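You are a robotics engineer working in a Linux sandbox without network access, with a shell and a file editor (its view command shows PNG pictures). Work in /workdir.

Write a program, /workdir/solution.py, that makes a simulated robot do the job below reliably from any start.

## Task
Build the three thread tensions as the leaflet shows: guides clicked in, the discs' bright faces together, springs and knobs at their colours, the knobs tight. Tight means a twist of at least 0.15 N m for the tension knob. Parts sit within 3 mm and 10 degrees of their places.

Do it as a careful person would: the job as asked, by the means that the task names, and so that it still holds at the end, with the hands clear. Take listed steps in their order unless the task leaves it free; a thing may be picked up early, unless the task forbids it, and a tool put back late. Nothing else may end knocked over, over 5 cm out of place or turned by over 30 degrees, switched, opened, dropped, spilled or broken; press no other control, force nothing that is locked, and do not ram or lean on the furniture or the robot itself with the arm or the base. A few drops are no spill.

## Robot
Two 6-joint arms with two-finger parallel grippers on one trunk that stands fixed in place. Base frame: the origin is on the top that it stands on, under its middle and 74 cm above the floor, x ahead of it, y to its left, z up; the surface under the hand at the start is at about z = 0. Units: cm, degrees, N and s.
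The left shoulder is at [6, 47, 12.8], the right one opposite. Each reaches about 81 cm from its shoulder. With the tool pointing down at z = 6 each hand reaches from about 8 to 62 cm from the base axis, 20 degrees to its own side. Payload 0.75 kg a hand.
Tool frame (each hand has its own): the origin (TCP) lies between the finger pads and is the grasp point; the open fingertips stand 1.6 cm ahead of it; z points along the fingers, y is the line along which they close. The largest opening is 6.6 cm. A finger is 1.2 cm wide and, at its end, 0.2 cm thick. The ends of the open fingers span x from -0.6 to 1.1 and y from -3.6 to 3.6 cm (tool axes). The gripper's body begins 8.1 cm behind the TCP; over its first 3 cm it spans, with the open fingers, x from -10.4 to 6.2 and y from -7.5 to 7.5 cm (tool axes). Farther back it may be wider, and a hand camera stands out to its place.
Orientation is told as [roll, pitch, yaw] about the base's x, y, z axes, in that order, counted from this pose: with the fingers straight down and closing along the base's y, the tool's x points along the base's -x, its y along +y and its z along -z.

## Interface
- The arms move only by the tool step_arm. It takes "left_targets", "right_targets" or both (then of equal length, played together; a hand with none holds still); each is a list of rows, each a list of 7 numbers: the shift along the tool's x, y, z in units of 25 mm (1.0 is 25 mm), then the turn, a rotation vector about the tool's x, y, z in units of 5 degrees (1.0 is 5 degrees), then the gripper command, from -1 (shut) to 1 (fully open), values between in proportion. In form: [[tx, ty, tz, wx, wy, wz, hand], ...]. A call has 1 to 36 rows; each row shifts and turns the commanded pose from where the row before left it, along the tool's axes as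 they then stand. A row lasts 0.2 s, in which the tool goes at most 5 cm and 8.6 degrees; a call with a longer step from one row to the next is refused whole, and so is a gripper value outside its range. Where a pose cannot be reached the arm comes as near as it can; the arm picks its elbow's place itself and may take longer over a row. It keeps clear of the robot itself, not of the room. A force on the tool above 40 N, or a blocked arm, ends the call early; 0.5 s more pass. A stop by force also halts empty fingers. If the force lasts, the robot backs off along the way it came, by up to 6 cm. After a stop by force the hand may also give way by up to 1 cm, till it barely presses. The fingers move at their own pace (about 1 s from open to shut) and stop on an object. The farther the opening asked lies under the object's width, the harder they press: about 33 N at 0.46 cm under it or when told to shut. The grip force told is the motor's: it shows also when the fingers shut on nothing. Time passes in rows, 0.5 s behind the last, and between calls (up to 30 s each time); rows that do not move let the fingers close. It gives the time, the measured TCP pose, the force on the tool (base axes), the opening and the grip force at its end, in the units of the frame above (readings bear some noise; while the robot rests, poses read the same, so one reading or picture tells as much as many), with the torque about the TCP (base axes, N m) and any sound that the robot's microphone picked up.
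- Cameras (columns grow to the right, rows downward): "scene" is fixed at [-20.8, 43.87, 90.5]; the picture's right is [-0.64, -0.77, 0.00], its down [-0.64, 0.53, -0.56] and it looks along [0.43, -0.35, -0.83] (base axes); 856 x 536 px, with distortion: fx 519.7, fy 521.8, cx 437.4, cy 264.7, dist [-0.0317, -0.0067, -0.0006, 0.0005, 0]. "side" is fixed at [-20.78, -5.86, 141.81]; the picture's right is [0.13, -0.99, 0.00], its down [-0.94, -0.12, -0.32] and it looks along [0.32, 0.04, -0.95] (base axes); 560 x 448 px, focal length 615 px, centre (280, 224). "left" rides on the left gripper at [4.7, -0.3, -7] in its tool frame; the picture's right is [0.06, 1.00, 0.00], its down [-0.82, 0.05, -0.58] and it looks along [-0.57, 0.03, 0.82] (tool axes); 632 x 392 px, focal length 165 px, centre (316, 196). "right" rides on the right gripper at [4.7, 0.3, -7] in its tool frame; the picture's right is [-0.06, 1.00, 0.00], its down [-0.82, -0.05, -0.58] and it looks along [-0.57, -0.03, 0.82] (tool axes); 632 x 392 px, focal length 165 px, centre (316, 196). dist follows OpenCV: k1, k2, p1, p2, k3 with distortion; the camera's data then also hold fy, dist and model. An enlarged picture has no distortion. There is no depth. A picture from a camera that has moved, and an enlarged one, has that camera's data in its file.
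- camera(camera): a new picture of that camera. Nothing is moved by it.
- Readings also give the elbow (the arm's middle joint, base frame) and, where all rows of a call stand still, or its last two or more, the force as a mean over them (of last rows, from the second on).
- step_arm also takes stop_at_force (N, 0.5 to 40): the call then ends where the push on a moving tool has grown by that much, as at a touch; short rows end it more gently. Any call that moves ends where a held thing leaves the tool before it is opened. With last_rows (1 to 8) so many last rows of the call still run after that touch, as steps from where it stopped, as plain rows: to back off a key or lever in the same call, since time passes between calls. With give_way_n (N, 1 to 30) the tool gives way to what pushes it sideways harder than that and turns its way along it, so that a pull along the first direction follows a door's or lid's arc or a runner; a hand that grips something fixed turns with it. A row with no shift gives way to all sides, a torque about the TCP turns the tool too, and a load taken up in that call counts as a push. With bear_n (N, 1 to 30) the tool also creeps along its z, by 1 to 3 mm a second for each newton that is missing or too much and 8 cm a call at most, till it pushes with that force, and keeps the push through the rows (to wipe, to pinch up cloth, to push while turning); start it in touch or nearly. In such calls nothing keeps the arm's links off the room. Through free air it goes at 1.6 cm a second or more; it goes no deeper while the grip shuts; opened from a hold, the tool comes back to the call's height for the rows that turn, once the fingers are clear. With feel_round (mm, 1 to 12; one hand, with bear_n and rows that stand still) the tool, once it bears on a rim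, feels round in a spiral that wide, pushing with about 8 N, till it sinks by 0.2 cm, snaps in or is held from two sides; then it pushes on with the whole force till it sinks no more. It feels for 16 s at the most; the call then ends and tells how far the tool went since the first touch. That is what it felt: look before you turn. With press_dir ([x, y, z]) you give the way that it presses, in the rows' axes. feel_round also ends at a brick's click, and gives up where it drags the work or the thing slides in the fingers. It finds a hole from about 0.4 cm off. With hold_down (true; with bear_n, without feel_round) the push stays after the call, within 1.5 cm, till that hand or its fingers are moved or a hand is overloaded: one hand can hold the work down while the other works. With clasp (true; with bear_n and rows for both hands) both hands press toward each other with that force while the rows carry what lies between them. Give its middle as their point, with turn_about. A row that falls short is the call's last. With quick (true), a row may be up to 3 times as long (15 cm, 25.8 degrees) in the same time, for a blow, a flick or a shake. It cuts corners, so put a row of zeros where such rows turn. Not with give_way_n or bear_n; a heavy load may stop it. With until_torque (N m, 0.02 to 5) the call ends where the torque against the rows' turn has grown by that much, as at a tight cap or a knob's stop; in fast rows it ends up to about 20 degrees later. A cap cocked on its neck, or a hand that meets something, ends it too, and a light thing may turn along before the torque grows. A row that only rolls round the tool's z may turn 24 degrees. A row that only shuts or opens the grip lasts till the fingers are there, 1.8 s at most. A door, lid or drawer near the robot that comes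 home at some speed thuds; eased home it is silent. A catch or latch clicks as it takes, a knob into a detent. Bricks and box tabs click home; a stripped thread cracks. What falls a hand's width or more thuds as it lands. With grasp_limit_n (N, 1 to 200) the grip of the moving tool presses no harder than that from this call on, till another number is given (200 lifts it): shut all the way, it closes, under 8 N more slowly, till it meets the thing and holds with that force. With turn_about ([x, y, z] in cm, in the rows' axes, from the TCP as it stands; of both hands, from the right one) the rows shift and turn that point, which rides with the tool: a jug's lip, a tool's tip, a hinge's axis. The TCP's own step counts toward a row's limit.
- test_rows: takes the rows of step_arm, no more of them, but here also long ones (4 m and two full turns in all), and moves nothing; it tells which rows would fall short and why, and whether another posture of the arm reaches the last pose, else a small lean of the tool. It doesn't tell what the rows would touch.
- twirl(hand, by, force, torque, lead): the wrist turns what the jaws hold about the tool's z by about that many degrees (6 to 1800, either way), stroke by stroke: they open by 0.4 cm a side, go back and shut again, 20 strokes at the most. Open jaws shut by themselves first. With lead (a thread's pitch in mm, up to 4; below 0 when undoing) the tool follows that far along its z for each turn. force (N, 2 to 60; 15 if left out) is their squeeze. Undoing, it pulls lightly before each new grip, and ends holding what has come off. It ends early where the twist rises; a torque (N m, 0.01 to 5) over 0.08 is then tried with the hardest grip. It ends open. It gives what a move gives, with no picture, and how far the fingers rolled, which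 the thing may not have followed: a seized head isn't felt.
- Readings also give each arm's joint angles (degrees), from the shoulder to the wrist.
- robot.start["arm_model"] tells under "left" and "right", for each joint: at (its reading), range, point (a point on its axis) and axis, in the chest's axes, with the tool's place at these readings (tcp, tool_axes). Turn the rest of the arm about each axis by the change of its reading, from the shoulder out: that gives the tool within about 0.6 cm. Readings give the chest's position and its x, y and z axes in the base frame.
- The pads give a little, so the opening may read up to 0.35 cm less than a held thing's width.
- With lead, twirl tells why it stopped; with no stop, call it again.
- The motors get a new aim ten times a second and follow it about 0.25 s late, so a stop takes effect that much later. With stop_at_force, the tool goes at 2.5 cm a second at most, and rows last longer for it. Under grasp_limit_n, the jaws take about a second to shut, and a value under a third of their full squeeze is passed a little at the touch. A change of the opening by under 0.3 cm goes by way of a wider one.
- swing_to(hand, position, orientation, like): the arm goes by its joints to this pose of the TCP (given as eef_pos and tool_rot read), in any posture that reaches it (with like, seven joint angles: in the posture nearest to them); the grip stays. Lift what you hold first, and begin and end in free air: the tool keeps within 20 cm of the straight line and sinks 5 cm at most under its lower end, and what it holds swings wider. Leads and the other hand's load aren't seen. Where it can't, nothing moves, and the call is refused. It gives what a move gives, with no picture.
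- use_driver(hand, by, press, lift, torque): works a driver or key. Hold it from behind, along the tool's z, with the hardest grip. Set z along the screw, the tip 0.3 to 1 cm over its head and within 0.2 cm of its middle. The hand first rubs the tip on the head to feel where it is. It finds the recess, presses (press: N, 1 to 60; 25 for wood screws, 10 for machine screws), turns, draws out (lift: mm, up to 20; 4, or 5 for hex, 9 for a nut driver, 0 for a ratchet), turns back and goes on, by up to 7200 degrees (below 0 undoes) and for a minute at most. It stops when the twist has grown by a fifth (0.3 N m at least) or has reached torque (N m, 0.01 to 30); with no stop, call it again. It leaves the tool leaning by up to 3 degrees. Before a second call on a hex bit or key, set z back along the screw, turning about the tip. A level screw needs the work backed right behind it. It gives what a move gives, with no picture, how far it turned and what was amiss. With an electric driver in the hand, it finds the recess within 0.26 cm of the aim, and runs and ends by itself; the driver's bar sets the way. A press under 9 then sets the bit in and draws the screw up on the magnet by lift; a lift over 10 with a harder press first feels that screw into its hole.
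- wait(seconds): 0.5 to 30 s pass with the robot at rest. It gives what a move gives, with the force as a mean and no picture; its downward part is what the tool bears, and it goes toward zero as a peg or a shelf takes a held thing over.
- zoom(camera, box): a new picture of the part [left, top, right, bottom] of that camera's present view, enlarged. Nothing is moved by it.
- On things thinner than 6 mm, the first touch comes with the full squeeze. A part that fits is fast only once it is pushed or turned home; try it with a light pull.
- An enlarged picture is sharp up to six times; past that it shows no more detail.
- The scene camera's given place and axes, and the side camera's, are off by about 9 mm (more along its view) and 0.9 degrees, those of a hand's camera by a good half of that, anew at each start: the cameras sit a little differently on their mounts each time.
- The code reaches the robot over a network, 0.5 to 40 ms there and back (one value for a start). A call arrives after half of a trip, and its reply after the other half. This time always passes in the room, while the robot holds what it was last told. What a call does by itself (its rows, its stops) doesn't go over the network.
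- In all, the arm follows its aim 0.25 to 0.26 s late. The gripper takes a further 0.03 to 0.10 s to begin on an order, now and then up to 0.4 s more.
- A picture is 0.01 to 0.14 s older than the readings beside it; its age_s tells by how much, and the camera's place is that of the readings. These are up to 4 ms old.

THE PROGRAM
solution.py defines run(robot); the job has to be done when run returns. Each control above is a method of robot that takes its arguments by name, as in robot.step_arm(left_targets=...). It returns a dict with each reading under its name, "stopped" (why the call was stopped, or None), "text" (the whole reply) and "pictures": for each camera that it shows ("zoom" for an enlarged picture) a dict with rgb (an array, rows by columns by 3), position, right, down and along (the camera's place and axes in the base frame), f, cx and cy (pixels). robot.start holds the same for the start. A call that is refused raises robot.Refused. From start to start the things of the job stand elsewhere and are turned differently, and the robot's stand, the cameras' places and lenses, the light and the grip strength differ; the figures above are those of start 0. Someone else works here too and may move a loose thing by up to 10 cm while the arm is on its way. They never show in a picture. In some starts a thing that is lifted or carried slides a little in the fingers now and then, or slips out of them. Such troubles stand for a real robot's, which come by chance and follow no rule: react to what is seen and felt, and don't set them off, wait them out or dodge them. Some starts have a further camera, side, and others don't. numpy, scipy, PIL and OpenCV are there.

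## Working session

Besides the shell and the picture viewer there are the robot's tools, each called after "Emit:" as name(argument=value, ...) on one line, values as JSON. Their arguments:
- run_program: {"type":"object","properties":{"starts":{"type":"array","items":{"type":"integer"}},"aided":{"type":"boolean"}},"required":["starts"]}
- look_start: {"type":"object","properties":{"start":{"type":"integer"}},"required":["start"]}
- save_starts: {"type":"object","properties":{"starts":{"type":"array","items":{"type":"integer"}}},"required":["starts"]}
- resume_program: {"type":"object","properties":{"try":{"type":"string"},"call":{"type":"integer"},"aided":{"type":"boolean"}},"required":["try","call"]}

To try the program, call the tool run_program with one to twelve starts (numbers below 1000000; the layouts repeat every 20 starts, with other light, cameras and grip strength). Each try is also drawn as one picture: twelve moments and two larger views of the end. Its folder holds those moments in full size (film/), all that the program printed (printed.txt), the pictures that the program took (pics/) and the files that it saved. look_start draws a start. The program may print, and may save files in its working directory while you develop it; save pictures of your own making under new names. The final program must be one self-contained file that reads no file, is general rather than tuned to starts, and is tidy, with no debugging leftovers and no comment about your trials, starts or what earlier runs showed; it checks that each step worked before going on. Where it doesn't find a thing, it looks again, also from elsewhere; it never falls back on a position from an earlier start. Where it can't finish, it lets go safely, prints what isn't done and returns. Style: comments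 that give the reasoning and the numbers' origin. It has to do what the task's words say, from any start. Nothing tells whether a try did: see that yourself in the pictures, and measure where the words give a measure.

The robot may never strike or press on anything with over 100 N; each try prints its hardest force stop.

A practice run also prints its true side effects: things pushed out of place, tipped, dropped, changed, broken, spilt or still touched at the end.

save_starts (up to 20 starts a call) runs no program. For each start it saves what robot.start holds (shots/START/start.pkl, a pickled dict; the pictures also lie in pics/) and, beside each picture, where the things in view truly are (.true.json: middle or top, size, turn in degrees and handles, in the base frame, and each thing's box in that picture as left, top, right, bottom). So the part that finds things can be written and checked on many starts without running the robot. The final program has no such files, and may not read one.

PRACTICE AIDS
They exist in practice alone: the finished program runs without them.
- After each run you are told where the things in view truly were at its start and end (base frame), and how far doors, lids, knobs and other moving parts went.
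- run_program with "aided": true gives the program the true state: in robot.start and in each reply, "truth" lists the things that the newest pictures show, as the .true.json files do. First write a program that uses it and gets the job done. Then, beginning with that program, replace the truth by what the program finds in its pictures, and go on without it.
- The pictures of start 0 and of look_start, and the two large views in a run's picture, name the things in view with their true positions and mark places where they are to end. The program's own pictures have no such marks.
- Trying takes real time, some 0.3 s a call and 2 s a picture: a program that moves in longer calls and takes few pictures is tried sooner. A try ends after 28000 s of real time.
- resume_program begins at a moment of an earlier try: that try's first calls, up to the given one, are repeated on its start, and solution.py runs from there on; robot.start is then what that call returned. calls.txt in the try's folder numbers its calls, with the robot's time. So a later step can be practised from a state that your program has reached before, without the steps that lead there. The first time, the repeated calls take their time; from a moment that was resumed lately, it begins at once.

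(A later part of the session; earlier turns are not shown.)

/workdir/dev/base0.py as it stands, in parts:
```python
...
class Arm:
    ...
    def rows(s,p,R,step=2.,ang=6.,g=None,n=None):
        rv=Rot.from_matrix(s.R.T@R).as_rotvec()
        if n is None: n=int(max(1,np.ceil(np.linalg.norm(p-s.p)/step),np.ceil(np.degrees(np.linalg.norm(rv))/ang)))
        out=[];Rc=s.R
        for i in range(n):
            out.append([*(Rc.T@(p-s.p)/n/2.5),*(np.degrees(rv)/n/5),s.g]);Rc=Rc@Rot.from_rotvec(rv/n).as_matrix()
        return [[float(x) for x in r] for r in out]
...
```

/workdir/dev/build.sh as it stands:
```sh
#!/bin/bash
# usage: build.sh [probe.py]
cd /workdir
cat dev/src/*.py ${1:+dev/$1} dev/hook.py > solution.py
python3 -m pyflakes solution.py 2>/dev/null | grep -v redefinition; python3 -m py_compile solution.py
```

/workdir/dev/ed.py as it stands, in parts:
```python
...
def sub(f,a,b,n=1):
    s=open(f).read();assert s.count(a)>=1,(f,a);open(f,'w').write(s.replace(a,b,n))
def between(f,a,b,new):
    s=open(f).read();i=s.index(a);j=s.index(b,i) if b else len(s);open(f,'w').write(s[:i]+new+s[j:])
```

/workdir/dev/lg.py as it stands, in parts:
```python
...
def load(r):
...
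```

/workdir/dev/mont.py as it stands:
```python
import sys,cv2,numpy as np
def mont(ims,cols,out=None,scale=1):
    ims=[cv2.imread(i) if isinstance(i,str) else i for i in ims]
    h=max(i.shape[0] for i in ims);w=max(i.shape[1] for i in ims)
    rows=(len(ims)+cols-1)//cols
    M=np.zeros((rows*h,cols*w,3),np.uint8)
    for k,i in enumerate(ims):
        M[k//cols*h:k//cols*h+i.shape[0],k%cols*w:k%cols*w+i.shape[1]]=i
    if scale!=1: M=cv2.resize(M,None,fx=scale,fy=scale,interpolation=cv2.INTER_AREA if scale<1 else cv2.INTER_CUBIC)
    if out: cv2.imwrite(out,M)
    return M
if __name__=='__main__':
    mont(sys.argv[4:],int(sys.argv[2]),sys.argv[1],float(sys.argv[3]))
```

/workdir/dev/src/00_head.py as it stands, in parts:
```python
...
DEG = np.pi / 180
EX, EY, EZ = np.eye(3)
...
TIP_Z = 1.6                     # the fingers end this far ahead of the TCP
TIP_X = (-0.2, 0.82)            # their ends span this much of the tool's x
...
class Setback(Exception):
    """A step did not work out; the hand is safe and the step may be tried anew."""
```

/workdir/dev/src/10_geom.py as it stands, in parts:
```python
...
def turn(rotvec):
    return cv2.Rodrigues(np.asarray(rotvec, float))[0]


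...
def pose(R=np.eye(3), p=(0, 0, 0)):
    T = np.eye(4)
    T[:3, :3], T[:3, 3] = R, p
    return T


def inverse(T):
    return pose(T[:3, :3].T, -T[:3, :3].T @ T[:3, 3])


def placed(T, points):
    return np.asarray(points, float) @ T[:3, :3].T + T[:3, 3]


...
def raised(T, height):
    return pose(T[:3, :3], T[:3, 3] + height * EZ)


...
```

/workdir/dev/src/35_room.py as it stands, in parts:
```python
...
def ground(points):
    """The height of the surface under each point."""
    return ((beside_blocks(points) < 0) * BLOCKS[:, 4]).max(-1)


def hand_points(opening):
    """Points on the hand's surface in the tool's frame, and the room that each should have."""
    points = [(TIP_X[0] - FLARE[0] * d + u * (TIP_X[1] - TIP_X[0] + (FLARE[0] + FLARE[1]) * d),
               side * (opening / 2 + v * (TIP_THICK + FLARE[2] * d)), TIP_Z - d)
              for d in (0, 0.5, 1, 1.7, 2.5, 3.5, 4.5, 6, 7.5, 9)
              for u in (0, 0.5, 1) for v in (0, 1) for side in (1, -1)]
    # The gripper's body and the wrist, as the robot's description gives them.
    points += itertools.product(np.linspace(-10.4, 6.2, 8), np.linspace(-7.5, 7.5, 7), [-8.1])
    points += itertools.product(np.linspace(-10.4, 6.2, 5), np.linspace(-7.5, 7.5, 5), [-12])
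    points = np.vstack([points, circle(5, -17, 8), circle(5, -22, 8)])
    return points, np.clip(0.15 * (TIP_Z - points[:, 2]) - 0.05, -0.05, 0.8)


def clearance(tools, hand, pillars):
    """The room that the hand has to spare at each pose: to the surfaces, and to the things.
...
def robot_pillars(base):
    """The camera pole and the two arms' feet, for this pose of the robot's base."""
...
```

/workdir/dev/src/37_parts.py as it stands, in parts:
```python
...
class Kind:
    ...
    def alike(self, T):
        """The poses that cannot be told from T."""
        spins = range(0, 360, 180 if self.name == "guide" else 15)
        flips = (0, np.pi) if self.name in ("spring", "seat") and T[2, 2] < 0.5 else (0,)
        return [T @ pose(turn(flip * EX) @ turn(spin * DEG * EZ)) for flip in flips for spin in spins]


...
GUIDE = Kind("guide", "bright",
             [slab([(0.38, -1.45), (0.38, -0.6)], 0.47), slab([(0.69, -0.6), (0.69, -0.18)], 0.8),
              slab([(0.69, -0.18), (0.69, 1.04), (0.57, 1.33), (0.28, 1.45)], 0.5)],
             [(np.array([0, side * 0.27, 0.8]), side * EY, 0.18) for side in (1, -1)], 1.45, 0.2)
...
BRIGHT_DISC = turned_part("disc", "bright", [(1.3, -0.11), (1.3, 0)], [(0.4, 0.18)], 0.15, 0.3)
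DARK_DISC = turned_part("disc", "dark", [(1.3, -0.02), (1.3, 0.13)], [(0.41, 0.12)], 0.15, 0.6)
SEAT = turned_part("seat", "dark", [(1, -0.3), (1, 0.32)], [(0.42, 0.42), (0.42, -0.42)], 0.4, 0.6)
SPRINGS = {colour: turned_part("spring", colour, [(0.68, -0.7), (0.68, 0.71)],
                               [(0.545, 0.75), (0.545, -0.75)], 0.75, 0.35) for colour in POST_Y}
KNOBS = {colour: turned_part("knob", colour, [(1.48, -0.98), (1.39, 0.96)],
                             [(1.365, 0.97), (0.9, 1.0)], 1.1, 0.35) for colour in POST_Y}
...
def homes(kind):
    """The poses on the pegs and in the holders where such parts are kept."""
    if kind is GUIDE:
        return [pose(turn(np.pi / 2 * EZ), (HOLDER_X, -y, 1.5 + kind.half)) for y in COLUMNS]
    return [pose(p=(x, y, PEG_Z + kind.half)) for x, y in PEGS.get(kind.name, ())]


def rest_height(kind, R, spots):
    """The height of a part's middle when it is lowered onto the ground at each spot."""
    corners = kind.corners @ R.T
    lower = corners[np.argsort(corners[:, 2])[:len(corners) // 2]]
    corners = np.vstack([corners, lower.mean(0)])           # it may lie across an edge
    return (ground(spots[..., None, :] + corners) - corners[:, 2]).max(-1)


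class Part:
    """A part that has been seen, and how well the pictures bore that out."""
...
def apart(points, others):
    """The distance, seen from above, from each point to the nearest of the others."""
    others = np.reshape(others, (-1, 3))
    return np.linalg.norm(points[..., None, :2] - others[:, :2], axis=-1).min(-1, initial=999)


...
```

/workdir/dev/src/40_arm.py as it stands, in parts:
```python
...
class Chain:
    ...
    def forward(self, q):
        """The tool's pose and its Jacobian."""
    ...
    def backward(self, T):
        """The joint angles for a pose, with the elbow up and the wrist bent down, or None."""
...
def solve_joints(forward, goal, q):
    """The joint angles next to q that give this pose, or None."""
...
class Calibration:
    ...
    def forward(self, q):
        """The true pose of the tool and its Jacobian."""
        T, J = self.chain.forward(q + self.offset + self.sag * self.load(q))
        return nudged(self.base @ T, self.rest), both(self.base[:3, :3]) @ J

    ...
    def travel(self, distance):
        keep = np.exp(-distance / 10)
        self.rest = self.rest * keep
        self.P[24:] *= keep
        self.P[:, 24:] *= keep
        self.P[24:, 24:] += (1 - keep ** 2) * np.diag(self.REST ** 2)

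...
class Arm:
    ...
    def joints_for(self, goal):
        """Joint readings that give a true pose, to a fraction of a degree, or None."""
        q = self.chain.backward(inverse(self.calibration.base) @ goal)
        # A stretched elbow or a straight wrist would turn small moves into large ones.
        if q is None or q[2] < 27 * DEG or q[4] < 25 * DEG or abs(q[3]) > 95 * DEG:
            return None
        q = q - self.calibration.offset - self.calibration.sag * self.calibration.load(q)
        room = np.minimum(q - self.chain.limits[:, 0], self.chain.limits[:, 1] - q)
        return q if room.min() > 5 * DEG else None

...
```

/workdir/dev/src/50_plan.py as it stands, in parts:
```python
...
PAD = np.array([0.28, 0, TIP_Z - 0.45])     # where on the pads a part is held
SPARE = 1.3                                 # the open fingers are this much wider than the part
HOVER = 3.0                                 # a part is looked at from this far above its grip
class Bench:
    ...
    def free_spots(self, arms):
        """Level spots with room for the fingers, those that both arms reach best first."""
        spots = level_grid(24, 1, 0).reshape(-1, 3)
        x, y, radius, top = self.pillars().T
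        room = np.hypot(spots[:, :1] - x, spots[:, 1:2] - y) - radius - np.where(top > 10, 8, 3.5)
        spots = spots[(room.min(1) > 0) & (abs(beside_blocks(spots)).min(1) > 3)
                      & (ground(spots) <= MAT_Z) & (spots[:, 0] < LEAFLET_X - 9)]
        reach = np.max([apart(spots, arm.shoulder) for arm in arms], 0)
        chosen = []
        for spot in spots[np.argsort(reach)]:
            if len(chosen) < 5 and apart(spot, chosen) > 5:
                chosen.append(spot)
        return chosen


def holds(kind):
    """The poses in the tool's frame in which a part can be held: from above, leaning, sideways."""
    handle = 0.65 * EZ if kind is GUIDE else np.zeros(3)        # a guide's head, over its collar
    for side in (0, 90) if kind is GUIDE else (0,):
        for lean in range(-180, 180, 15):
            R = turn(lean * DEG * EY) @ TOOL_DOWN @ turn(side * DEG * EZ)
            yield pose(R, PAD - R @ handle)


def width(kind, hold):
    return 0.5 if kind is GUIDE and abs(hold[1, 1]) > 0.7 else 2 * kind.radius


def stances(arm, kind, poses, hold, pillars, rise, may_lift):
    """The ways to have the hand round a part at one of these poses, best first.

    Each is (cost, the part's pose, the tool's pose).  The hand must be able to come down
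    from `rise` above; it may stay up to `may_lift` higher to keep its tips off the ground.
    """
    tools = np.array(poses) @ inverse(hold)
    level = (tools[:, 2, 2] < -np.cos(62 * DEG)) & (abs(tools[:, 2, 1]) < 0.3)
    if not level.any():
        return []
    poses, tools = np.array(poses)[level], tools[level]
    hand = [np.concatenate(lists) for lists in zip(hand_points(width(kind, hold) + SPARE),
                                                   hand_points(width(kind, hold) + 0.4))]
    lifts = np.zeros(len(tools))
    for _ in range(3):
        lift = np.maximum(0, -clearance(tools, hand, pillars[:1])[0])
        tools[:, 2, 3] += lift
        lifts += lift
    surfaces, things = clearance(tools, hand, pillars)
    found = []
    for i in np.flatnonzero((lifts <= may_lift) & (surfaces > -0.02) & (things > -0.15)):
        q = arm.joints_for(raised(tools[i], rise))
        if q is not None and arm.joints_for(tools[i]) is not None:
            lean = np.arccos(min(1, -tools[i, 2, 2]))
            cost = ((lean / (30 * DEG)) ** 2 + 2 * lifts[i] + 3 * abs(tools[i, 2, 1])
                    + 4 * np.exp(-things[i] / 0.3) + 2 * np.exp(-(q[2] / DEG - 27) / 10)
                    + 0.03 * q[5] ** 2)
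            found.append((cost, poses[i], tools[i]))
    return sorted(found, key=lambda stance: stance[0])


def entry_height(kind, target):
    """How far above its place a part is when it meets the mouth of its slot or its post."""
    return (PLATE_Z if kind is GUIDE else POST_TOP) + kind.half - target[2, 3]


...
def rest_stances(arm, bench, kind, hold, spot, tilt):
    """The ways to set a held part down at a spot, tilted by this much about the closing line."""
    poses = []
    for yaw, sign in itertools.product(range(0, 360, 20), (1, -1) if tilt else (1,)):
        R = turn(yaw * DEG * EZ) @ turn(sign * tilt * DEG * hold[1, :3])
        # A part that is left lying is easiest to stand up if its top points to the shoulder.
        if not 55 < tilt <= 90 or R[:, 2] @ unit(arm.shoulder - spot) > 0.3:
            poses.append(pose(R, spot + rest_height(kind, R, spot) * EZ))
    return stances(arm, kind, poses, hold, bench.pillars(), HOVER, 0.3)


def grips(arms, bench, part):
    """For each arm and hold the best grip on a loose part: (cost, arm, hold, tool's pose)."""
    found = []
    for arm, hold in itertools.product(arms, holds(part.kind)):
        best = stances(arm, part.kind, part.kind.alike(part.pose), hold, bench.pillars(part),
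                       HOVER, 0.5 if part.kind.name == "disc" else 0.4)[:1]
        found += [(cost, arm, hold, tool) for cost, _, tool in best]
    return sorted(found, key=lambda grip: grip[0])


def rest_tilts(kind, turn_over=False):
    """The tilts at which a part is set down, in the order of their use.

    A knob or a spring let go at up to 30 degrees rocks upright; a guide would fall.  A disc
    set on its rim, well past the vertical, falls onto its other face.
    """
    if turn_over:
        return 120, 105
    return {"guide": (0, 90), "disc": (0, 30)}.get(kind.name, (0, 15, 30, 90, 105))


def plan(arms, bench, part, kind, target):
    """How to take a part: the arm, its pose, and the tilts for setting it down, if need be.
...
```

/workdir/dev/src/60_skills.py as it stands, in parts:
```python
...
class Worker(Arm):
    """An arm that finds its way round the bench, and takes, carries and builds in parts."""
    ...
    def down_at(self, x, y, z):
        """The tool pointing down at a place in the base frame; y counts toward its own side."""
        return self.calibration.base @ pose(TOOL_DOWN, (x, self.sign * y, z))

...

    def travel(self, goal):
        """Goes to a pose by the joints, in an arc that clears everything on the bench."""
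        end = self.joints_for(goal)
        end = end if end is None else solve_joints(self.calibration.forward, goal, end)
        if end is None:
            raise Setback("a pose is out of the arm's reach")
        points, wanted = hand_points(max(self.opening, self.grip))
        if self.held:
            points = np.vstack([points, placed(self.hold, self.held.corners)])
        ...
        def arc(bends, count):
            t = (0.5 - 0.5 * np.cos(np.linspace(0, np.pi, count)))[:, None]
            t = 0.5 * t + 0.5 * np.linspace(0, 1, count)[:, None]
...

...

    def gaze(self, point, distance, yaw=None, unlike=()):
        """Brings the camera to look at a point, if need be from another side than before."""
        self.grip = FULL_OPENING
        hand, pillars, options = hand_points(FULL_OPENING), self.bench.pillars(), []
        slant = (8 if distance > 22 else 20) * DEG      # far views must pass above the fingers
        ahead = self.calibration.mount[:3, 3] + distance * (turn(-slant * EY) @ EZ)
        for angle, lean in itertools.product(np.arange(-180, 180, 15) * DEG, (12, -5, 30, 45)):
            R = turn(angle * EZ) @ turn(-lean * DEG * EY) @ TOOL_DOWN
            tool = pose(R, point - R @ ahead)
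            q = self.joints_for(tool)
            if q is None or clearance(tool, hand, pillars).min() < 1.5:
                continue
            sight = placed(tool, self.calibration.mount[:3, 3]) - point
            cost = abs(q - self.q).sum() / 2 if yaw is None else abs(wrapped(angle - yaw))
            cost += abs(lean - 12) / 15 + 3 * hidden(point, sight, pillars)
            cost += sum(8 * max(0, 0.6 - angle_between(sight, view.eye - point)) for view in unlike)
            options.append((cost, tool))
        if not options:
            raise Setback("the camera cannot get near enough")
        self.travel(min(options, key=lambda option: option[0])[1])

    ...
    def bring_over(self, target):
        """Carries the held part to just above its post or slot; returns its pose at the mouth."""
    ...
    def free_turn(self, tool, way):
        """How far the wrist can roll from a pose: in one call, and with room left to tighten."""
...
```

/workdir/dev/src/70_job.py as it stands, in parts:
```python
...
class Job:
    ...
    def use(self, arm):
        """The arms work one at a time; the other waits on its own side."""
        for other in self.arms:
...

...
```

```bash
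        needed = sum(same(step[0]) for step in self.steps)
        side = 1 if kind.name in ("disc", "seat") else -1
        near = self.bench.lost_at.get(kind.name, np.array([-3.0, 23 * side, 0]))
        spots = [np.array([x, y, 0.0]) for x in (-20, -9, 4, 14) for y in range(-45, 46, 18)]
        for count, spot in enumerate([near, near] + sorted(spots, key=lambda s: apart(s, near))):
            parts = [part for part in self.bench.loose if same(part.kind)]
            # One that is hidden by its fellows shows up once they are gone.
            if len(parts) >= needed or (count > 5 and any(part.kind is kind for part in parts)):
                break
            self.searches += 1
            with contextlib.suppress(Setback):
                self.nearest(spot).survey(spot, wrapped(2.4 * self.searches) / 2)
        parts = [part for part in self.bench.loose if same(part.kind)]
        right = [part for part in parts if part.kind is kind]
        # A disc that has come to lie on its other face is turned over at once.
        surplus = len(parts) - len(right) > sum(same(s[0]) and s[0] is not kind for s in self.steps)
        short = len(right) < sum(step[0] is kind for step in self.steps)
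        parts = [part for part in parts if part not in right] if surplus and short else right
        if not parts:
            raise Setback(f"no {kind} is to be seen")
        return parts

    def fetch(self, kind, target):
        """Gets a part into a hand that can build it in."""
        for _ in range(5):
            part = min(self.find(kind), key=lambda part: (
                not part.on_plate, part.at_home, not part.upright, apart(part.place, target[:3, 3])))
            if not (part.upright and part.likeness > 0.65) or kind is GUIDE or part.on_plate:
                part = self.nearest(part.place).inspect(part)
            arm, tool, tilt = plan(self.arms, self.bench, part, kind, target)
            print('plan', part.kind, part.place, part.pose[:3, 2], part.likeness, arm.side, tool[:3, 2], tilt)  # DEV
            self.use(arm).pick_up(part, tool)
            if tilt is None:
                return arm
            arm.set_down(self.bench.free_spots(self.arms), (tilt, *rest_tilts(kind)))
        raise Setback(f"the {kind} cannot be taken the right way up")

    def free_hands(self):
        """After a setback: what is still held is set down, and the hand goes up."""
        for arm in self.arms:
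            if not arm.parked:
                with contextlib.suppress(Setback):
                    if not arm.held:
                        arm.set_grip(max(arm.grip, 2))
                    arm.go(raised(arm.tool, np.clip(12 - arm.tool[2, 3], 0, HOVER)), pace=1.0)
                if arm.held:
                    with contextlib.suppress(Setback):
                        arm.set_down(self.bench.free_spots(self.arms), rest_tilts(arm.held))

    def do_step(self, kind, target):
        for _ in range(8):
            try:
                arm = self.fetch(kind, target)
                {"guide": arm.click_in, "knob": arm.screw_down}.get(kind.name, arm.thread)(target)
                self.bench.built.append(Part(kind, target))
                arm.is_built(kind, target)
                return True
            except Setback as setback:
                print(f"Trying again: {setback}.")
                self.free_hands()
        return False


def run(robot):
    job = Job(robot)
    try:
        job.get_ready()
        print([(str(p.kind), p.place.round(1).tolist(), round(float(p.likeness), 2)) for p in job.bench.loose])  # DEV
        while job.steps and job.do_step(*job.steps[0][:2]):
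            job.steps.pop(0)
    except (Setback, robot.Refused) as trouble:
        print(f"Giving up: {trouble}.")
    for arm in job.arms:
        with contextlib.suppress(Setback, robot.Refused):
            arm.park()
    for kind, _, post in job.steps:
        print(f"Not done: the {kind} of the {post} tension.")
    if not job.steps:
        print("The three tensions are built.")
E
python3 - <<'E'
def sub(f,a,b,n=1):
    s=open(f).read();assert s.count(a)>=1,(f,a);open(f,'w').write(s.replace(a,b,n))
sub('00_head.py','import itertools','import contextlib\nimport copy\nimport itertools')
sub('37_parts.py','''    @property
    def credible(self):''','''    @property
    def on_plate(self):
        return beside_blocks(self.place)[1] < 0.7

    @property
    def at_home(self):
        return apart(self.place, [T[:3, 3] for T in homes(self.kind)]) < 0.4

    @property
    def credible(self):''')
sub('37_parts.py','0.53 if beside_blocks(self.place)[1] < 1 else','0.53 if self.on_plate else')
sub('35_room.py','def robot_pillars','''def hidden(point, sight, pillars):
    """Whether a block or another thing stands on the line from a point to point + sight."""
    line = point + sight * np.linspace(0.04, 1, 40)[:, None]
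    x, y, radius, top = pillars[np.hypot(*(pillars[:, :2] - point[:2]).T) > 1.2].T
    within = (np.hypot(line[:, :1] - x, line[:, 1:2] - y) < radius + 0.6) & (line[:, 2:] < top + 0.6)
    return within.any() or (line[:, 2] < ground(line) + 0.3).any()


def robot_pillars''')
E
cd /workdir; cat > dev/ed.py <<'E'
import os
os.chdir('/workdir/dev/src')
def sub(f,a,b,n=1):
    s=open(f).read();assert s.count(a)>=1,(f,a);open(f,'w').write(s.replace(a,b,n))
def between(f,a,b,new):
    s=open(f).read();i=s.index(a);j=s.index(b,i) if b else len(s);open(f,'w').write(s[:i]+new+s[j:])
E
bash dev/build.sh; grep -n -i -B1 -A3 "snap" runs/008_start7/log.txt runs/008_start7/printed.txt | cut -c1-600 | head -20
```

```text
runs/008_start7/log.txt-79-chest axes: [[1.0, 0.0, 0.0], [0.0, 1.0, 0.0], [0.0, 0.0, 1.0]]
runs/008_start7/log.txt:80:heard: snap
runs/008_start7/log.txt-81-stopped in row 6 (right hand
runs/008_start7/log.txt-82-[200 206s] felt [ 3.81 -6.66  6.08] [ 0.01 -0.02 -0.8   0.52 -0.27 -0.01] F [-1.9, -4.2, -3.2] M [0.21, 0.05, 0.06] open 0.47 23.2 stopped in row 6 (right hand): it sank and bears again, or is held from two sides; the commanded pose is now the measured one
runs/008_start7/log.txt-83-[202 208s] open [ 3.75 -6.64  6.07] [-0.05  0.   -0.81  0.63 -0.18 -0.12] F [1.3, 3.9, 0.8] M [-0.09, -0.01, -0.06] open 1.57 0.1 None
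```

```bash
cd /workdir; cat > dev/t_plan.py <<'E'
from lg import *
import json,time
class Rb: pass
for s in map(int,sys.argv[1:]):
    th={}
    for f in glob.glob(f'/workdir/shots/{s}/pics/*.true.json'):
        d=json.load(open(f));d=d if isinstance(d,list) else d.get('things',d)
        for t in d: th[(t['name'],tuple(t['centre']))]=t
    sp=max([k[1] for k in th if k[0]=='tension spring'],key=lambda c:c[1]);o=np.array([sp[0]-9.3,sp[1]+16,0])
    r=Rb();r.start=pickle.load(open(f'/workdir/shots/{s}/start.pkl','rb'))
    J=Job(r);B=J.bench;rows=[0]
    def follow(self,path,learn=True,**k): self.q=path[-1];rows[0]+=len(path)+4;return True
    Worker.follow=follow
    for a in J.arms:
        q=a.chain.backward(a.chain.forward(np.array([.3,.2,1,.5,1.2,-2]))[0]);assert abs(q-[.3,.2,1,.5,1.2,-2]).max()<.01,q
        a.calibration.base=pose(p=-o);a.q=a.joints_for(a.down_at(24,47,26));a.parked=True
    B.robot=robot_pillars(pose(p=-o))
    for k in(BRIGHT_DISC,DARK_DISC):B.loose+=[Part(k,T) for T in homes(k)[3*(k is DARK_DISC):][:3]]
    B.loose+=[Part(SEAT,T) for T in homes(SEAT)]+[Part(k,T) for k,T in zip([SPRINGS[c] for c in('red','yellow','green')],homes(SPRINGS['red']))]
    K=sorted([np.array(k[1])-o for k in th if k[0]=='tension knob'],key=lambda c:c[1])
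    tilt=0 if min(abs(K[0][2]-1.1),abs(K[0][2]-2.4))<.1 else 90 if K[0][2]<1.55 else 35
    B.loose+=[Part(KNOBS['yellow'],pose(turn(tilt*DEG*EX),K[0])),Part(KNOBS['green'],pose(p=K[1])),Part(KNOBS['red'],pose(p=(2.3,-21.8,2.4)))]
    rng=np.random.default_rng(s)
    for k in th:
        if k[0]=='thread guide':
            p=np.array(k[1])-o;B.loose.append(Part(GUIDE,pose(turn(rng.uniform(0,6.3)*EZ)@turn((p[2]<1)*96*DEG*EX),p)))
    out=[];t0=time.time()
    for kind,target,post in [J.steps[0]]+J.steps[2:]:
        try:
            part=min([p for p in B.loose if p.kind is kind],key=lambda p:(not p.upright,apart(p.place,target[:3,3])));txt=kind.name[:2]+post[0]+':'
            for _ in range(4):
                arm,tool,tilt=plan(J.arms,B,part,kind,target);J.use(arm);arm.grip=arm.opening=width(kind,inverse(tool)@part.pose)+SPARE;arm.travel(raised(tool,3));B.loose.remove(part)
                arm.held,arm.hold=kind,inverse(tool)@part.pose;arm.grip=0;arm.opening-=SPARE
                txt+='%s%.0f'%(arm.side[0].upper(),np.arccos(min(1,-tool[2,2]))/DEG)
                if tilt is None:break
                T,tool=next((T,t) for sp in B.free_spots(J.arms) for _,T,t in rest_stances(arm,B,kind,arm.hold,sp,tilt))
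                arm.travel(raised(tool,2));arm.held=None;part=Part(kind,T if not 0<tilt<40 else pose(p=T[:3,3]));B.loose.append(part);txt+='>(%.0f,%.0f;%d)'%(*T[:2,3],tilt)
            arm.measure_hold=lambda:0
            m=arm.bring_over(target);arm.held=None;B.built.append(Part(kind,target))
            if kind.name=='knob':txt+='arc%.0f'%(arm.free_turn(arm.tool,1)/DEG)
            out.append(txt+'/%.0f'%(arm.q[2]/DEG))
        except Setback as e:out.append(txt+' !!'+str(e))
    print(s,o[:2],'%.0fs rows %d'%(time.time()-t0,rows[0]),' '.join(out),flush=True)
E
cd dev; (timeout 550 python3 t_plan.py 0 2 4 10 12 18 > /tmp/a.txt 2>&1 &); timeout 550 python3 t_plan.py 1 3 9 11 13 16; sleep 5; cat /tmp/a.txt
```

```text
1 [25.2 -4.5] 11s rows 1109 guy:R0/51 gur:R0/94 diy:L0/73 dig:L0/45 dir:L15/37 diy:L0/73 dig:L0/45 dir:L15/37 sey:L0/73 seg:L0/45 ser:L15/37 spy:R0/54 spg:R0/79 spr:R0/96 kny:R35arc260/55 kng:R0arc260/80 knr:R0arc260/97
3 [25.2  0.5] 10s rows 1329 guy:L0/85 gur:R0/82 diy:L0/88 dig:L0/67 dir:L15/61 diy:L0/88 dig:L0/67 dir:L15/61 sey:L0/87 seg:L0/66 ser:L15/61 spy:R15/58 spg:R0/62 spr:R0/84 kny:R30>(-18,-10;0)L0arc260/88 kng:R0arc260/63 knr:R0arc260/85
9 [15.2  0.5] 25s rows 1357 guy:R15/71 gur:R0/94 diy:L0/97 dig:L0/77 dir:L0/50 diy:L0/97 dig:L0/77 dir:L0/49 sey:L0/96 seg:L0/76 ser:L0/49 spy:R0/43 spg:R0/73 spr:R0/94 kny:R9>(9,0;0)L0arc260/97 kng:R0arc190/73 knr:R0arc260/94
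0 [20.2 10.5] 16s rows 1260 guy:R30/41 gur:R0/56 diy:L0/115 dig:L0/100 dir:L15/79 diy:L0/115 dig:L0/100 dir:L0/82 sey:L0/115 seg:L0/100 ser:L0/82 spy:L15/125 spg:R15/51 spr:R0/57 kny:R0>(9,-11;0)L0arc260/115 kng:L0arc260/100 knr:R0arc260/58
2 [30.2 -4.5] 9s rows 1066 guy:R15/65 gur:R0/86 diy:L0/65 dig:L15/63 dir:L30/60 diy:L0/65 dig:L15/63 dir:L30/60 sey:L0/65 seg:L15/62 ser:L30/59 spy:R0/43 spg:R0/71 spr:R0/89 kny:R0arc260/44 kng:R0arc260/72 knr:R0arc260/90
4 [30.2 -9.5] 11s rows 1220 guy:R0/61 gur:R0/97 diy:L0/44 dig:R15/100 dir:R30/125 diy:L0/44 dig:L15/38 dir:L30/30 sey:L0/44 seg:L15/38 ser:L30/29 spy:R0/65 spg:R0/85 spr:R0/100 kny:R0arc260/66 kng:R0arc260/86 knr:R0arc260/101
10 [25.2 10.5] 11s rows 1247 guy:L0/107 gur:R0/45 diy:L0/109 dig:L0/95 dir:L0/77 diy:L0/109 dig:L0/95 dir:L0/77 sey:L0/109 seg:L0/94 ser:L0/76 spy:L30/130 spg:R15/43 spr:R0/49 kny:R0>(-13,-11;0)L0arc260/109 kng:L0arc260/95 knr:R0arc260/50
12 [15.2 -4.5] 19s rows 1148 guy:R0/66 gur:R0/106 diy:L0/83 dig:L0/58 dir:L15/49 diy:L0/83 dig:L0/58 dir:L15/49 sey:L0/83 seg:L0/58 ser:L15/46 spy:R0/66 spg:R0/88 spr:R0/105 kny:R0arc190/66 kng:R0arc180/88 knr:R0arc260/106
Traceback (most recent call last):
  File "/workdir/dev/t_plan.py", line 39, in <module>
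    m=arm.bring_over(target);arm.held=None;B.built.append(Part(kind,target))
  File "<string>", line 1467, in bring_over
  File "<string>", line 1179, in build_stances
AttributeError: 'NoneType' object has no attribute 'name'Traceback (most recent call last):
  File "/workdir/dev/t_plan.py", line 39, in <module>
    m=arm.bring_over(target);arm.held=None;B.built.append(Part(kind,target))
  File "<string>", line 1467, in bring_over
  File "<string>", line 1179, in build_stances
AttributeError: 'NoneType' object has no attribute 'name'
```

```bash
cd /workdir/dev; sed -i 's/            arm.measure_hold=lambda:0/            arm.measure_hold=lambda:0\n            if not arm.held:raise Setback("loop")/' t_plan.py; python3 t_plan.py 11 18 | cut -c1-250; cat > t_lie.py <<'E'
from lg import *
class Rb: pass
r=Rb();r.start=pickle.load(open(f'/workdir/shots/18/start.pkl','rb'))
for o,p in (((25.2,-4.5,0),(-11.1,-15.9)),((15.2,5.5,0),(-11.5,-19.2)),((15.2,5.5,0),(10,-5.))):
    o=np.array(o);J=Job(r);B=J.bench
    for a in J.arms:a.calibration.base=pose(p=-o)
    B.robot=robot_pillars(pose(p=-o));sp=B.free_spots(J.arms);print(np.array(sp)[:,:2].tolist())
    for yaw in range(0,360,45):
        R=turn(yaw*DEG*EZ)@turn(96*DEG*EX);P=np.r_[p,0];P[2]=rest_height(GUIDE,R,P);part=Part(GUIDE,pose(R,P))
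        print(R[:2,2],' '.join('%s%.0f(%d)'%(a.side[0],np.arctan2(-h[0,2],-h[2,2])/DEG,sum(len(rest_stances(a,B,GUIDE,h,s,0))>0 for s in sp)) for c,a,h,t in grips(J.arms,B,part) if h[2,2]<-.2))
E
python3 t_lie.py
```

```text
11 [15.2  5.5] 38s rows 1417 guy:R15/50 gur:L6>(9,-5;90)L0>(9,-5;90)L0>(9,-5;90)L0>(9,-5;90) !!loop diy:L0/108 dig:L0/91 dir:L0/70 diy:L0/108 dig:L0/91 dir:L0/70 sey:L0/108 seg:L0/91 ser:L0/70 spy:R15/46 spg:R0/53 spr:R0/79 kny:R0>(9,-10;0)L0arc260/1
18 [25.2 -4.5] 10s rows 1187 guy:R0/51 gur:R6>(-13,5;90)R0>(-13,5;90)R0>(-13,5;90)R0>(-13,5;90) !!loop diy:L0/73 dig:L0/45 dir:L15/38 diy:L0/73 dig:L0/45 dir:L15/38 sey:L0/73 seg:L0/44 ser:L15/37 spy:R0/54 spg:R0/79 spr:R0/96 kny:R0arc260/55 kng:R0ar
[[-13.0, 5.0], [-14.0, 0.0], [-14.0, 10.0], [9.0, 5.0], [-18.0, 14.0]]
[ 0.   -0.99] 
[ 0.7 -0.7] r75(0) r-75(0)
[ 0.99 -0.  ] r-75(0) r75(0)
[0.7 0.7] r-75(0)
[0.   0.99] r75(0) r-75(0)
[-0.7  0.7] r75(0) r-75(0) r60(0) r-60(0) l60(1) l-60(0) l-45(3) r-45(0)
[-0.99  0.  ] r75(0) r-75(0) r60(0) r-60(0) r-45(0)
[-0.7 -0.7] r-75(0) r75(0) r-60(0)
[[9.0, -5.0], [10.0, -10.0], [10.0, 0.0], [0.0, -15.0], [-24.0, -14.0]]
[ 0.   -0.99] 
[ 0.7 -0.7] r-75(0) r75(0) r-60(0)
[ 0.99 -0.  ] r75(0) r-75(0) r-60(0)
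[0.7 0.7] r75(0) l-75(0) r-75(0) l75(0)
[0.   0.99] 
[-0.7  0.7] 
[-0.99  0.  ] r75(0) r-75(0) r60(2) r-60(0) r-45(2)
[-0.7 -0.7] r75(0) r-75(0) r60(2) r-60(0) r-45(2)
[[9.0, -5.0], [10.0, -10.0], [10.0, 0.0], [0.0, -15.0], [-24.0, -14.0]]
[ 0.   -0.99] r-75(0) r75(0) l-75(0) l75(0)
[ 0.7 -0.7] 
[ 0.99 -0.  ] 
[0.7 0.7] 
[0.   0.99] l-75(0) l75(0) r-75(0)
[-0.7  0.7] r75(0) l75(0)
[-0.99  0.  ] 
[-0.7 -0.7] l75(0) r75(0)
```

```bash
cd /workdir/dev; python3 - <<'E'
from ed import *
sub('35_room.py','-0.05, 0.8)','-0.05, 0.6)')
sub('50_plan.py','len(chosen) < 5 and apart(spot, chosen) > 5','len(chosen) < 12 and apart(spot, chosen) > 6')
sub('50_plan.py','range(-180, 180, 15):\n            R = turn(lean','range(-180, 180, 10):\n            R = turn(lean')
sub('50_plan.py','pillars, rise, may_lift):','pillars, rise):')
sub('50_plan.py','from `rise` above; it may stay up to `may_lift` higher to keep its tips off the ground.','from `rise` above.  It keeps its tips off the ground, but they must reach round the part.')
sub('50_plan.py','''    found = []
    for i in np.flatnonzero((lifts <= may_lift)''','''    bite = (([(x, 0, TIP_Z) for x in TIP_X] - PAD) @ -tools[:, 2, :3].T).max(0) - lifts
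    found = []
    for i in np.flatnonzero((bite > 0.12)''')
sub('50_plan.py','''pillars,
                   entry_height(kind, target) + 1.5, 0.3)''','''pillars, entry_height(kind, target) + 1.5)''')
between('50_plan.py','''        # A part that is left lying is easiest''','def grips','''        poses.append(pose(R, spot + rest_height(kind, R, spot) * EZ))
    pillars = bench.pillars()
    found = stances(arm, kind, poses, hold, pillars, HOVER)
    if 60 < tilt < 120 and kind.name != "disc":
        # A part left lying must lie so that a slanting hand can take it and stand it up.
        slanting = [other for other in holds(kind) if abs(other[2, 2] + np.cos(50 * DEG)) < 0.01]
        found = (stance for stance in found if any(
            stances(arm, kind, kind.alike(stance[1]), other, pillars, HOVER) for other in slanting))
    return list(itertools.islice(found, 1))


''')
sub('50_plan.py','''bench.pillars(part),
                       HOVER, 0.5 if part.kind.name == "disc" else 0.4)[:1]''','''bench.pillars(part), HOVER)[:1]''')
sub('50_plan.py','"guide": (0, 90)','"guide": (0, 96)')
sub('40_arm.py','q[4] < 25 * DEG','q[4] < 20 * DEG')
E
python3 t_lie.py | cut -c1-200; python3 t_plan.py 11 18 | cut -c1-150
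```

```text
[[-13.0, 5.0], [-14.0, -1.0], [-15.0, 11.0], [9.0, 5.0], [-19.0, -6.0], [-20.0, 15.0], [-13.0, -7.0], [-14.0, 17.0], [10.0, -1.0], [10.0, 11.0], [-24.0, -10.0], [-24.0, 20.0]]
[ 0.   -0.99] 
[ 0.7 -0.7] r70(0) r-70(0)
[ 0.99 -0.  ] r-70(0)
[0.7 0.7] r-70(0)
[0.   0.99] l-70(0) l-60(0)
[-0.7  0.7] r70(0) r-70(0) r60(5) r-60(0) l60(5) l-60(0) l-50(0) r-50(0)
[-0.99  0.  ] r70(0) r-70(0) r60(5) r-60(0) r-50(0) r-40(7)
[-0.7 -0.7] r-70(0) r70(0) r-60(0)
[[9.0, -5.0], [10.0, -11.0], [10.0, 1.0], [0.0, -15.0], [-24.0, -14.0], [-24.0, 3.0], [-12.0, 6.0], [-12.0, -17.0], [-18.0, -18.0], [-18.0, 7.0], [5.0, -19.0], [9.0, 7.0]]
[ 0.   -0.99] 
[ 0.7 -0.7] r70(0) r-70(0) r-60(0) r60(8)
[ 0.99 -0.  ] r70(0) r-70(0) r-60(0)
[0.7 0.7] l-70(0) r-70(0) l-60(0) r-60(0)
[0.   0.99] 
[-0.7  0.7] 
[-0.99  0.  ] r70(0) r-70(0) r60(8) r-60(0) r-50(0) r-40(10)
[-0.7 -0.7] r70(0) r-70(0) r60(8) r-60(0) r-50(0) r-40(10)
[[9.0, -5.0], [10.0, -11.0], [10.0, 1.0], [0.0, -15.0], [-24.0, -14.0], [-24.0, 3.0], [-12.0, 6.0], [-12.0, -17.0], [-18.0, -18.0], [-18.0, 7.0], [5.0, -19.0], [9.0, 7.0]]
[ 0.   -0.99] r-70(0) r70(0) r-60(0) r60(8) r-50(0)
[ 0.7 -0.7] 
[ 0.99 -0.  ] 
[0.7 0.7] 
[0.   0.99] l-70(0) l70(0) l-60(0)
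[-0.7  0.7] 
[-0.99  0.  ] l-60(0) r-60(0)
[-0.7 -0.7] 
11 [15.2  5.5] 26s rows 1161 guy:R10 !!there is no clear way for the hand gur:R14>(9,-5;96)R4>(9,-5;96)R4>(9,-5;96)R4>(9,-5;96) !!loop diy:L0/108 dig:
18 [25.2 -4.5] 15s rows 1229 guy:R10/66 gur:R4>(-14,-1;96)R36>(-19,-6;0)R10/86 diy:L0/73 dig:L10/63 dir:L20/49 diy:L0/74 dig:L10/63 dir:L20/49 sey:L0/
```

```bash
cd /workdir/dev; python3 - <<'E'
from ed import *
sub('50_plan.py','''if abs(other[2, 2] + np.cos(50 * DEG)) < 0.01]''','''if -0.8 < other[2, 2] < -0.4
                    and found and rest_stances(arm, bench, kind, other, spot, 0)]''')
E
sed -i "s/except Setback as e:out.append(txt+' !!'+str(e))/except Setback as e:out.append(txt+' !!'+str(e)+str(arm.q\/DEG)+str(arm.held))/" t_plan.py; python3 t_plan.py 11 | cut -c1-250;  python3 t_plan.py 13 16 19 5 6 15| grep -o '^[0-9]* \[[^]]*\] [0-9]*s\|[^ ]* !![^]]*]' 
```

```text
11 [15.2  5.5] 34s rows 1085 guy:R10 !!there is no clear way for the hand[  98.93    2.62  120.94  -10.3    50.75 -121.38]bright guide gur:L16 !!there is no clear way for the hand[92.45 44.28 57.64 -0.83 62.16  2.9 ]bright guide diy:L0/108 dig:L0/91 
13 [15.2  5.5] 18s
16 [30.2  5.5] 12s
19 [15.2  5.5] 18s
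5 [20.2 -9.5] 22s
6 [20.2  0.5] 15s
15 [15.2  0.5] 32s
kny:R25 !!there is no clear way for the hand[ 19.71 -21.12 150.69  33.27  46.59  87.27]
```

```bash
cd /workdir/dev; python3 - <<'E'
from ed import *
sub('50_plan.py','+ 0.03 * q[5] ** 2)','+ 0.02 * q[5] ** 2 + 0.1 * abs(q[5] - arm.q[5]))')
between('60_skills.py','    def travel','    def gaze','''    def arc(self, start, end, attempts):
        """Joint readings, row by row, along an arc that clears everything; None if none is found."""
        points, wanted = hand_points(max(self.opening, self.grip))
        if self.held:
            points = np.vstack([points, placed(self.hold, self.held.corners)])
            wanted = np.r_[wanted, np.zeros(len(self.held.corners))]
        pillars, (lowest, highest) = self.bench.pillars(), self.chain.limits.T
        levers = np.array([55, 55, 40, 25, 28, 30])     # cm that the hand moves per radian

        def curve(bends, count):
            t = np.linspace(0, 1, count)[:, None]
            t = t / 2 + (1 - np.cos(np.pi * t)) / 4     # slow at both ends
            return (start + (end - start) * t * t * (3 - 2 * t)
                    + 3 * t * (1 - t) * (bends[0] * (1 - t) + bends[1] * t))

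        # Leaning the shoulder back lifts the hand; if no lift does, ever wider arcs are tried.
        for attempt in range(attempts):
            bends = attempt // 8 * self.chance.normal(size=(2, 6)) * DEG * (3, 2, 4, 0, 2, 8)
            bends[:, 1] -= attempt % 8 * 5 * DEG
            length = np.linalg.norm(np.diff(curve(bends, 20), axis=0) * levers, axis=1).sum()
            path = curve(bends, int(length / 1.5) + 5)
            if ((path[1:] < lowest) | (path[1:] > highest)).any():
                continue
            tools = np.array([self.calibration.forward(q)[0] for q in path])
            room = clearance(tools, (points, wanted), pillars).min(0)
            # Under way the hand strays by up to a cm; near the ends it is slow and exact.
            needed = np.min([room[i] - 0.25 + 0.15 * apart(tools[:, :3, 3], tools[i, :3, 3])
                             for i in (0, -1)], 0)
            if (room > np.minimum(needed, 1.5)).all():
                return curve(bends, int(length / 2.8) + 5)[1:]
        return None

    def travel(self, goal):
        """Goes to a pose by the joints."""
        end = self.joints_for(goal)
        end = end if end is None else solve_joints(self.calibration.forward, goal, end)
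        if end is None:
            raise Setback("a pose is out of the arm's reach")
        legs = [self.arc(self.q, end, 32)]
        if legs[0] is None:     # between the pole and the leaflet the wrist has no room to roll
            aside = self.joints_for(self.down_at(19, 24, 16))[:5]
            stops = [self.q, np.r_[aside, self.q[5]], np.r_[aside, end[5]], end]
            legs = [self.arc(a, b, 120) for a, b in zip(stops, stops[1:])]
        if any(leg is None for leg in legs):
            raise Setback("there is no clear way for the hand")
        self.follow(np.vstack(legs))

''')
E
(python3 t_plan.py 12 9 7 8 > /tmp/a.txt &) ; python3 t_plan.py 11 | cut -c1-250;  python3 t_plan.py 15 14 17| cat - /tmp/a.txt | grep -o '^[0-9]* \[[^]]*\] [0-9]*s\|[^ ]* !![^]]*]'; cd ..; bash dev/build.sh
```

```text
11 [15.2  5.5] 27s rows 1611 guy:R20/56 gur:L16>(-24,3;96)L56>(10,1;0)L10/82 diy:L0/108 dig:L0/91 dir:L0/70 diy:L0/108 dig:L0/91 dir:L0/70 sey:L0/108 seg:L0/91 ser:L0/71 spy:R20/56 spg:R0/53 spr:R0/79 kny:R10arc260/33 kng:L10arc260/87 knr:R0arc180/79
15 [15.2  0.5] 20s
14 [20.2  0.5] 14s
17 [25.2  5.5] 14s
12 [15.2 -4.5] 17s
9 [15.2  0.5] 20s
7 [20.2  5.5] 17s
8 [25.2  0.5] 14s
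```

Emit:
run_program(starts=[7,1,18,10], aided=true)

```text
start 7: the program ran to its end; ended at 3767 s after 1175 calls; force stops 0; side effects: none; picture: runs/011_start7/film.png
truly, at the start (base frame, cm): tension disc middle [16.5, 21.5, 2.3], turned -90.0 degrees; tension disc middle [23.0, 21.5, 2.3], turned -90.0 degrees; spring seat middle [29.5, 21.5, 2.5], turned -90.0 degrees; tension spring middle [29.5, -16.3, 2.9], turned -90.0 degrees; tension disc middle [16.5, 27.3, 2.3], turned -90.0 degrees; tension disc middle [23.0, 27.3, 2.3], turned -90.0 degrees; spring seat middle [29.5, 27.3, 2.5], turned -90.0 degrees; tension spring middle [29.5, -22.1, 2.9], turned -90.0 degrees; tension disc middle [16.5, 33.1, 2.3], turned -90.0 degrees; tension disc middle [23.0, 33.1, 2.3], turned -90.0 degrees; spring seat middle [29.5, 33.1, 2.5], turned -90.0 degrees; tension spring middle [29.5, -10.5, 2.9], turned -90.0 degrees; tension knob middle [23.9, -29.6, 1.1], turned 2.0 degrees; thread guide middle [10.7, -12.4, 1.5], turned -169.0 degrees; tension knob middle [19.9, -9.8, 2.4], turned 97.0 degrees; thread guide middle [9.9, -19.4, 1.5], turned 148.0 degrees
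truly, at the end (base frame, cm): tension disc middle [20.2, 12.5, 4.5], turned -45.0 degrees; tension disc middle [20.2, 12.5, 4.8], turned -133.0 degrees; spring seat middle [20.2, 12.5, 5.3], turned -137.0 degrees; tension spring middle [20.2, 12.4, 6.5], turned -76.0 degrees; tension disc middle [20.2, 5.5, 4.5], turned -90.0 degrees; tension disc middle [20.2, 5.5, 4.8], turned -135.0 degrees; spring seat middle [20.2, 5.5, 5.3], turned -137.0 degrees; tension spring middle [20.2, 5.6, 6.5], turned -73.0 degrees; tension disc middle [20.2, -1.5, 4.5], turned -90.0 degrees; tension disc middle [20.2, -1.5, 4.8], turned -167.0 degrees; spring seat middle [20.2, -1.5, 5.3], turned -158.0 degrees; tension spring middle [20.1, -1.5, 6.5], turned -82.0 degrees; tension knob middle [20.2, 12.5, 8.9], turned 88.0 degrees; thread guide middle [24.0, 12.5, 4.5], turned -91.0 degrees; tension knob middle [19.9, -9.8, 2.4], turned 97.0 degrees; thread guide middle [24.0, 4.1, 4.6], turned -95.0 degrees

start 1: the program ran to its end; ended at 693 s after 374 calls; force stops 0; side effects: none; picture: runs/011_start1/film.png
truly, at the start (base frame, cm): tension disc middle [21.5, 11.5, 2.3], turned -90.0 degrees; tension disc middle [28.0, 11.5, 2.3], turned -90.0 degrees; spring seat middle [34.5, 11.5, 2.5], turned -90.0 degrees; tension spring middle [34.5, -26.3, 2.9], turned -90.0 degrees; tension disc middle [21.5, 17.3, 2.3], turned -90.0 degrees; tension disc middle [28.0, 17.3, 2.3], turned -90.0 degrees; spring seat middle [34.5, 17.3, 2.5], turned -90.0 degrees; tension spring middle [34.5, -32.1, 2.9], turned -90.0 degrees; tension disc middle [21.5, 23.1, 2.3], turned -90.0 degrees; tension disc middle [28.0, 23.1, 2.3], turned -90.0 degrees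; spring seat middle [34.5, 23.1, 2.5], turned -90.0 degrees; tension spring middle [34.5, -20.5, 2.9], turned -90.0 degrees; tension knob middle [27.3, -36.7, 1.8], turned -119.0 degrees; thread guide middle [15.1, -18.3, 1.5], turned 165.0 degrees; tension knob middle [27.5, -20.5, 2.4], turned -90.0 degrees; thread guide middle [23.3, -23.9, 2.8], turned -112.0 degrees
truly, at the end (base frame, cm): tension disc middle [25.2, 2.5, 4.5], turned -60.0 degrees; tension disc middle [28.0, 11.5, 2.3], turned -90.0 degrees; spring seat middle [34.5, 11.5, 2.5], turned -90.0 degrees; tension spring middle [34.5, -26.3, 2.9], turned -90.0 degrees; tension disc middle [25.2, -4.5, 4.5], turned -101.0 degrees; tension disc middle [25.2, 2.5, 4.8], turned -105.0 degrees; spring seat middle [34.5, 17.3, 2.5], turned -90.0 degrees; tension spring middle [34.5, -32.1, 2.9], turned -90.0 degrees; tension disc middle [25.2, -11.5, 4.5], turned -118.0 degrees; tension disc middle [25.2, -4.5, 4.8], turned -107.0 degrees; spring seat middle [34.5, 23.1, 2.5], turned -90.0 degrees; tension spring middle [34.5, -20.5, 2.9], turned -90.0 degrees; tension knob middle [27.3, -36.8, 1.8], turned -119.0 degrees; thread guide middle [29.0, 2.5, 4.6], turned 90.0 degrees; tension knob middle [27.5, -20.5, 2.4], turned -90.0 degrees; thread guide middle [29.0, -4.5, 4.5], turned -90.0 degrees

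start 18: the program ran to its end; ended at 767 s after 407 calls; force stops 0; side effects: none; picture: runs/011_start18/film.png
truly, at the start (base frame, cm): tension disc middle [21.5, 11.5, 2.3], turned -90.0 degrees; tension disc middle [28.0, 11.5, 2.3], turned -90.0 degrees; spring seat middle [34.5, 11.5, 2.5], turned -90.0 degrees; tension spring middle [34.5, -26.3, 2.9], turned -90.0 degrees; tension disc middle [21.5, 17.3, 2.3], turned -90.0 degrees; tension disc middle [28.0, 17.3, 2.3], turned -90.0 degrees; spring seat middle [34.5, 17.3, 2.5], turned -90.0 degrees; tension spring middle [34.5, -32.1, 2.9], turned -90.0 degrees; tension disc middle [21.5, 23.1, 2.3], turned -90.0 degrees; tension disc middle [28.0, 23.1, 2.3], turned -90.0 degrees; spring seat middle [34.5, 23.1, 2.5], turned -90.0 degrees; tension spring middle [34.5, -20.5, 2.9], turned -90.0 degrees; tension knob middle [25.5, -40.5, 1.1], turned -120.0 degrees; thread guide middle [14.1, -20.4, 0.4], turned -116.0 degrees; tension knob middle [29.9, -21.1, 2.4], turned 150.0 degrees; thread guide middle [15.5, -28.0, 1.5], turned 124.0 degrees
truly, at the end (base frame, cm): tension disc middle [25.2, 2.5, 4.5], turned -58.0 degrees; tension disc middle [28.0, 11.5, 2.3], turned -90.0 degrees; spring seat middle [34.5, 11.5, 2.5], turned -90.0 degrees; tension spring middle [34.5, -26.3, 2.9], turned -90.0 degrees; tension disc middle [25.2, -4.5, 4.5], turned -91.0 degrees; tension disc middle [25.2, 2.5, 4.8], turned -141.0 degrees; spring seat middle [34.5, 17.3, 2.5], turned -90.0 degrees; tension spring middle [34.5, -32.1, 2.9], turned -90.0 degrees; tension disc middle [25.2, -11.5, 4.5], turned -121.0 degrees; tension disc middle [25.2, -4.5, 4.8], turned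 -91.0 degrees; spring seat middle [34.5, 23.1, 2.5], turned -90.0 degrees; tension spring middle [34.5, -20.5, 2.9], turned -90.0 degrees; tension knob middle [25.5, -40.5, 1.1], turned -120.0 degrees; thread guide middle [29.0, -11.5, 4.6], turned -90.0 degrees; tension knob middle [29.9, -21.1, 2.4], turned 150.0 degrees; thread guide middle [29.0, 2.5, 4.5], turned 90.0 degrees

start 10: the program ran to its end; ended at 3424 s after 1179 calls; force stops 0; side effects: none; picture: runs/011_start10/film.png
truly, at the start (base frame, cm): tension disc middle [21.5, 26.5, 2.3], turned -90.0 degrees; tension disc middle [28.0, 26.5, 2.3], turned -90.0 degrees; spring seat middle [34.5, 26.5, 2.5], turned -90.0 degrees; tension spring middle [34.5, -11.3, 2.9], turned -90.0 degrees; tension disc middle [21.5, 32.3, 2.3], turned -90.0 degrees; tension disc middle [28.0, 32.3, 2.3], turned -90.0 degrees; spring seat middle [34.5, 32.3, 2.5], turned -90.0 degrees; tension spring middle [34.5, -17.1, 2.9], turned -90.0 degrees; tension disc middle [21.5, 38.1, 2.3], turned -90.0 degrees; tension disc middle [28.0, 38.1, 2.3], turned -90.0 degrees; spring seat middle [34.5, 38.1, 2.5], turned -90.0 degrees; tension spring middle [34.5, -5.5, 2.9], turned -90.0 degrees; tension knob middle [27.4, -19.4, 2.4], turned -26.0 degrees; thread guide middle [17.3, -0.5, 2.8], turned 50.0 degrees; tension knob middle [24.5, -5.8, 2.4], turned -79.0 degrees; thread guide middle [15.2, -11.8, 1.5], turned -62.0 degrees
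truly, at the end (base frame, cm): tension disc middle [25.2, 17.5, 4.5], turned -59.0 degrees; tension disc middle [25.2, 17.5, 4.8], turned -140.0 degrees; spring seat middle [25.3, 17.5, 5.3], turned -44.0 degrees; tension spring middle [25.2, 17.4, 6.5], turned -86.0 degrees; tension disc middle [25.2, 10.5, 4.5], turned -91.0 degrees; tension disc middle [25.2, 10.5, 4.8], turned -138.0 degrees; spring seat middle [25.2, 10.5, 5.3], turned -138.0 degrees; tension spring middle [25.2, 10.6, 6.5], turned -62.0 degrees; tension disc middle [25.2, 3.5, 4.5], turned -121.0 degrees; tension disc middle [25.2, 3.5, 4.8], turned -163.0 degrees; spring seat middle [25.2, 3.5, 5.3], turned -157.0 degrees; tension spring middle [25.3, 3.5, 6.5], turned -78.0 degrees; tension knob middle [25.2, 17.5, 8.9], turned 123.0 degrees; thread guide middle [29.0, 17.5, 4.5], turned 89.0 degrees; tension knob middle [24.5, -5.8, 2.4], turned -79.0 degrees; thread guide middle [29.0, 10.5, 4.5], turned -90.0 degrees
```

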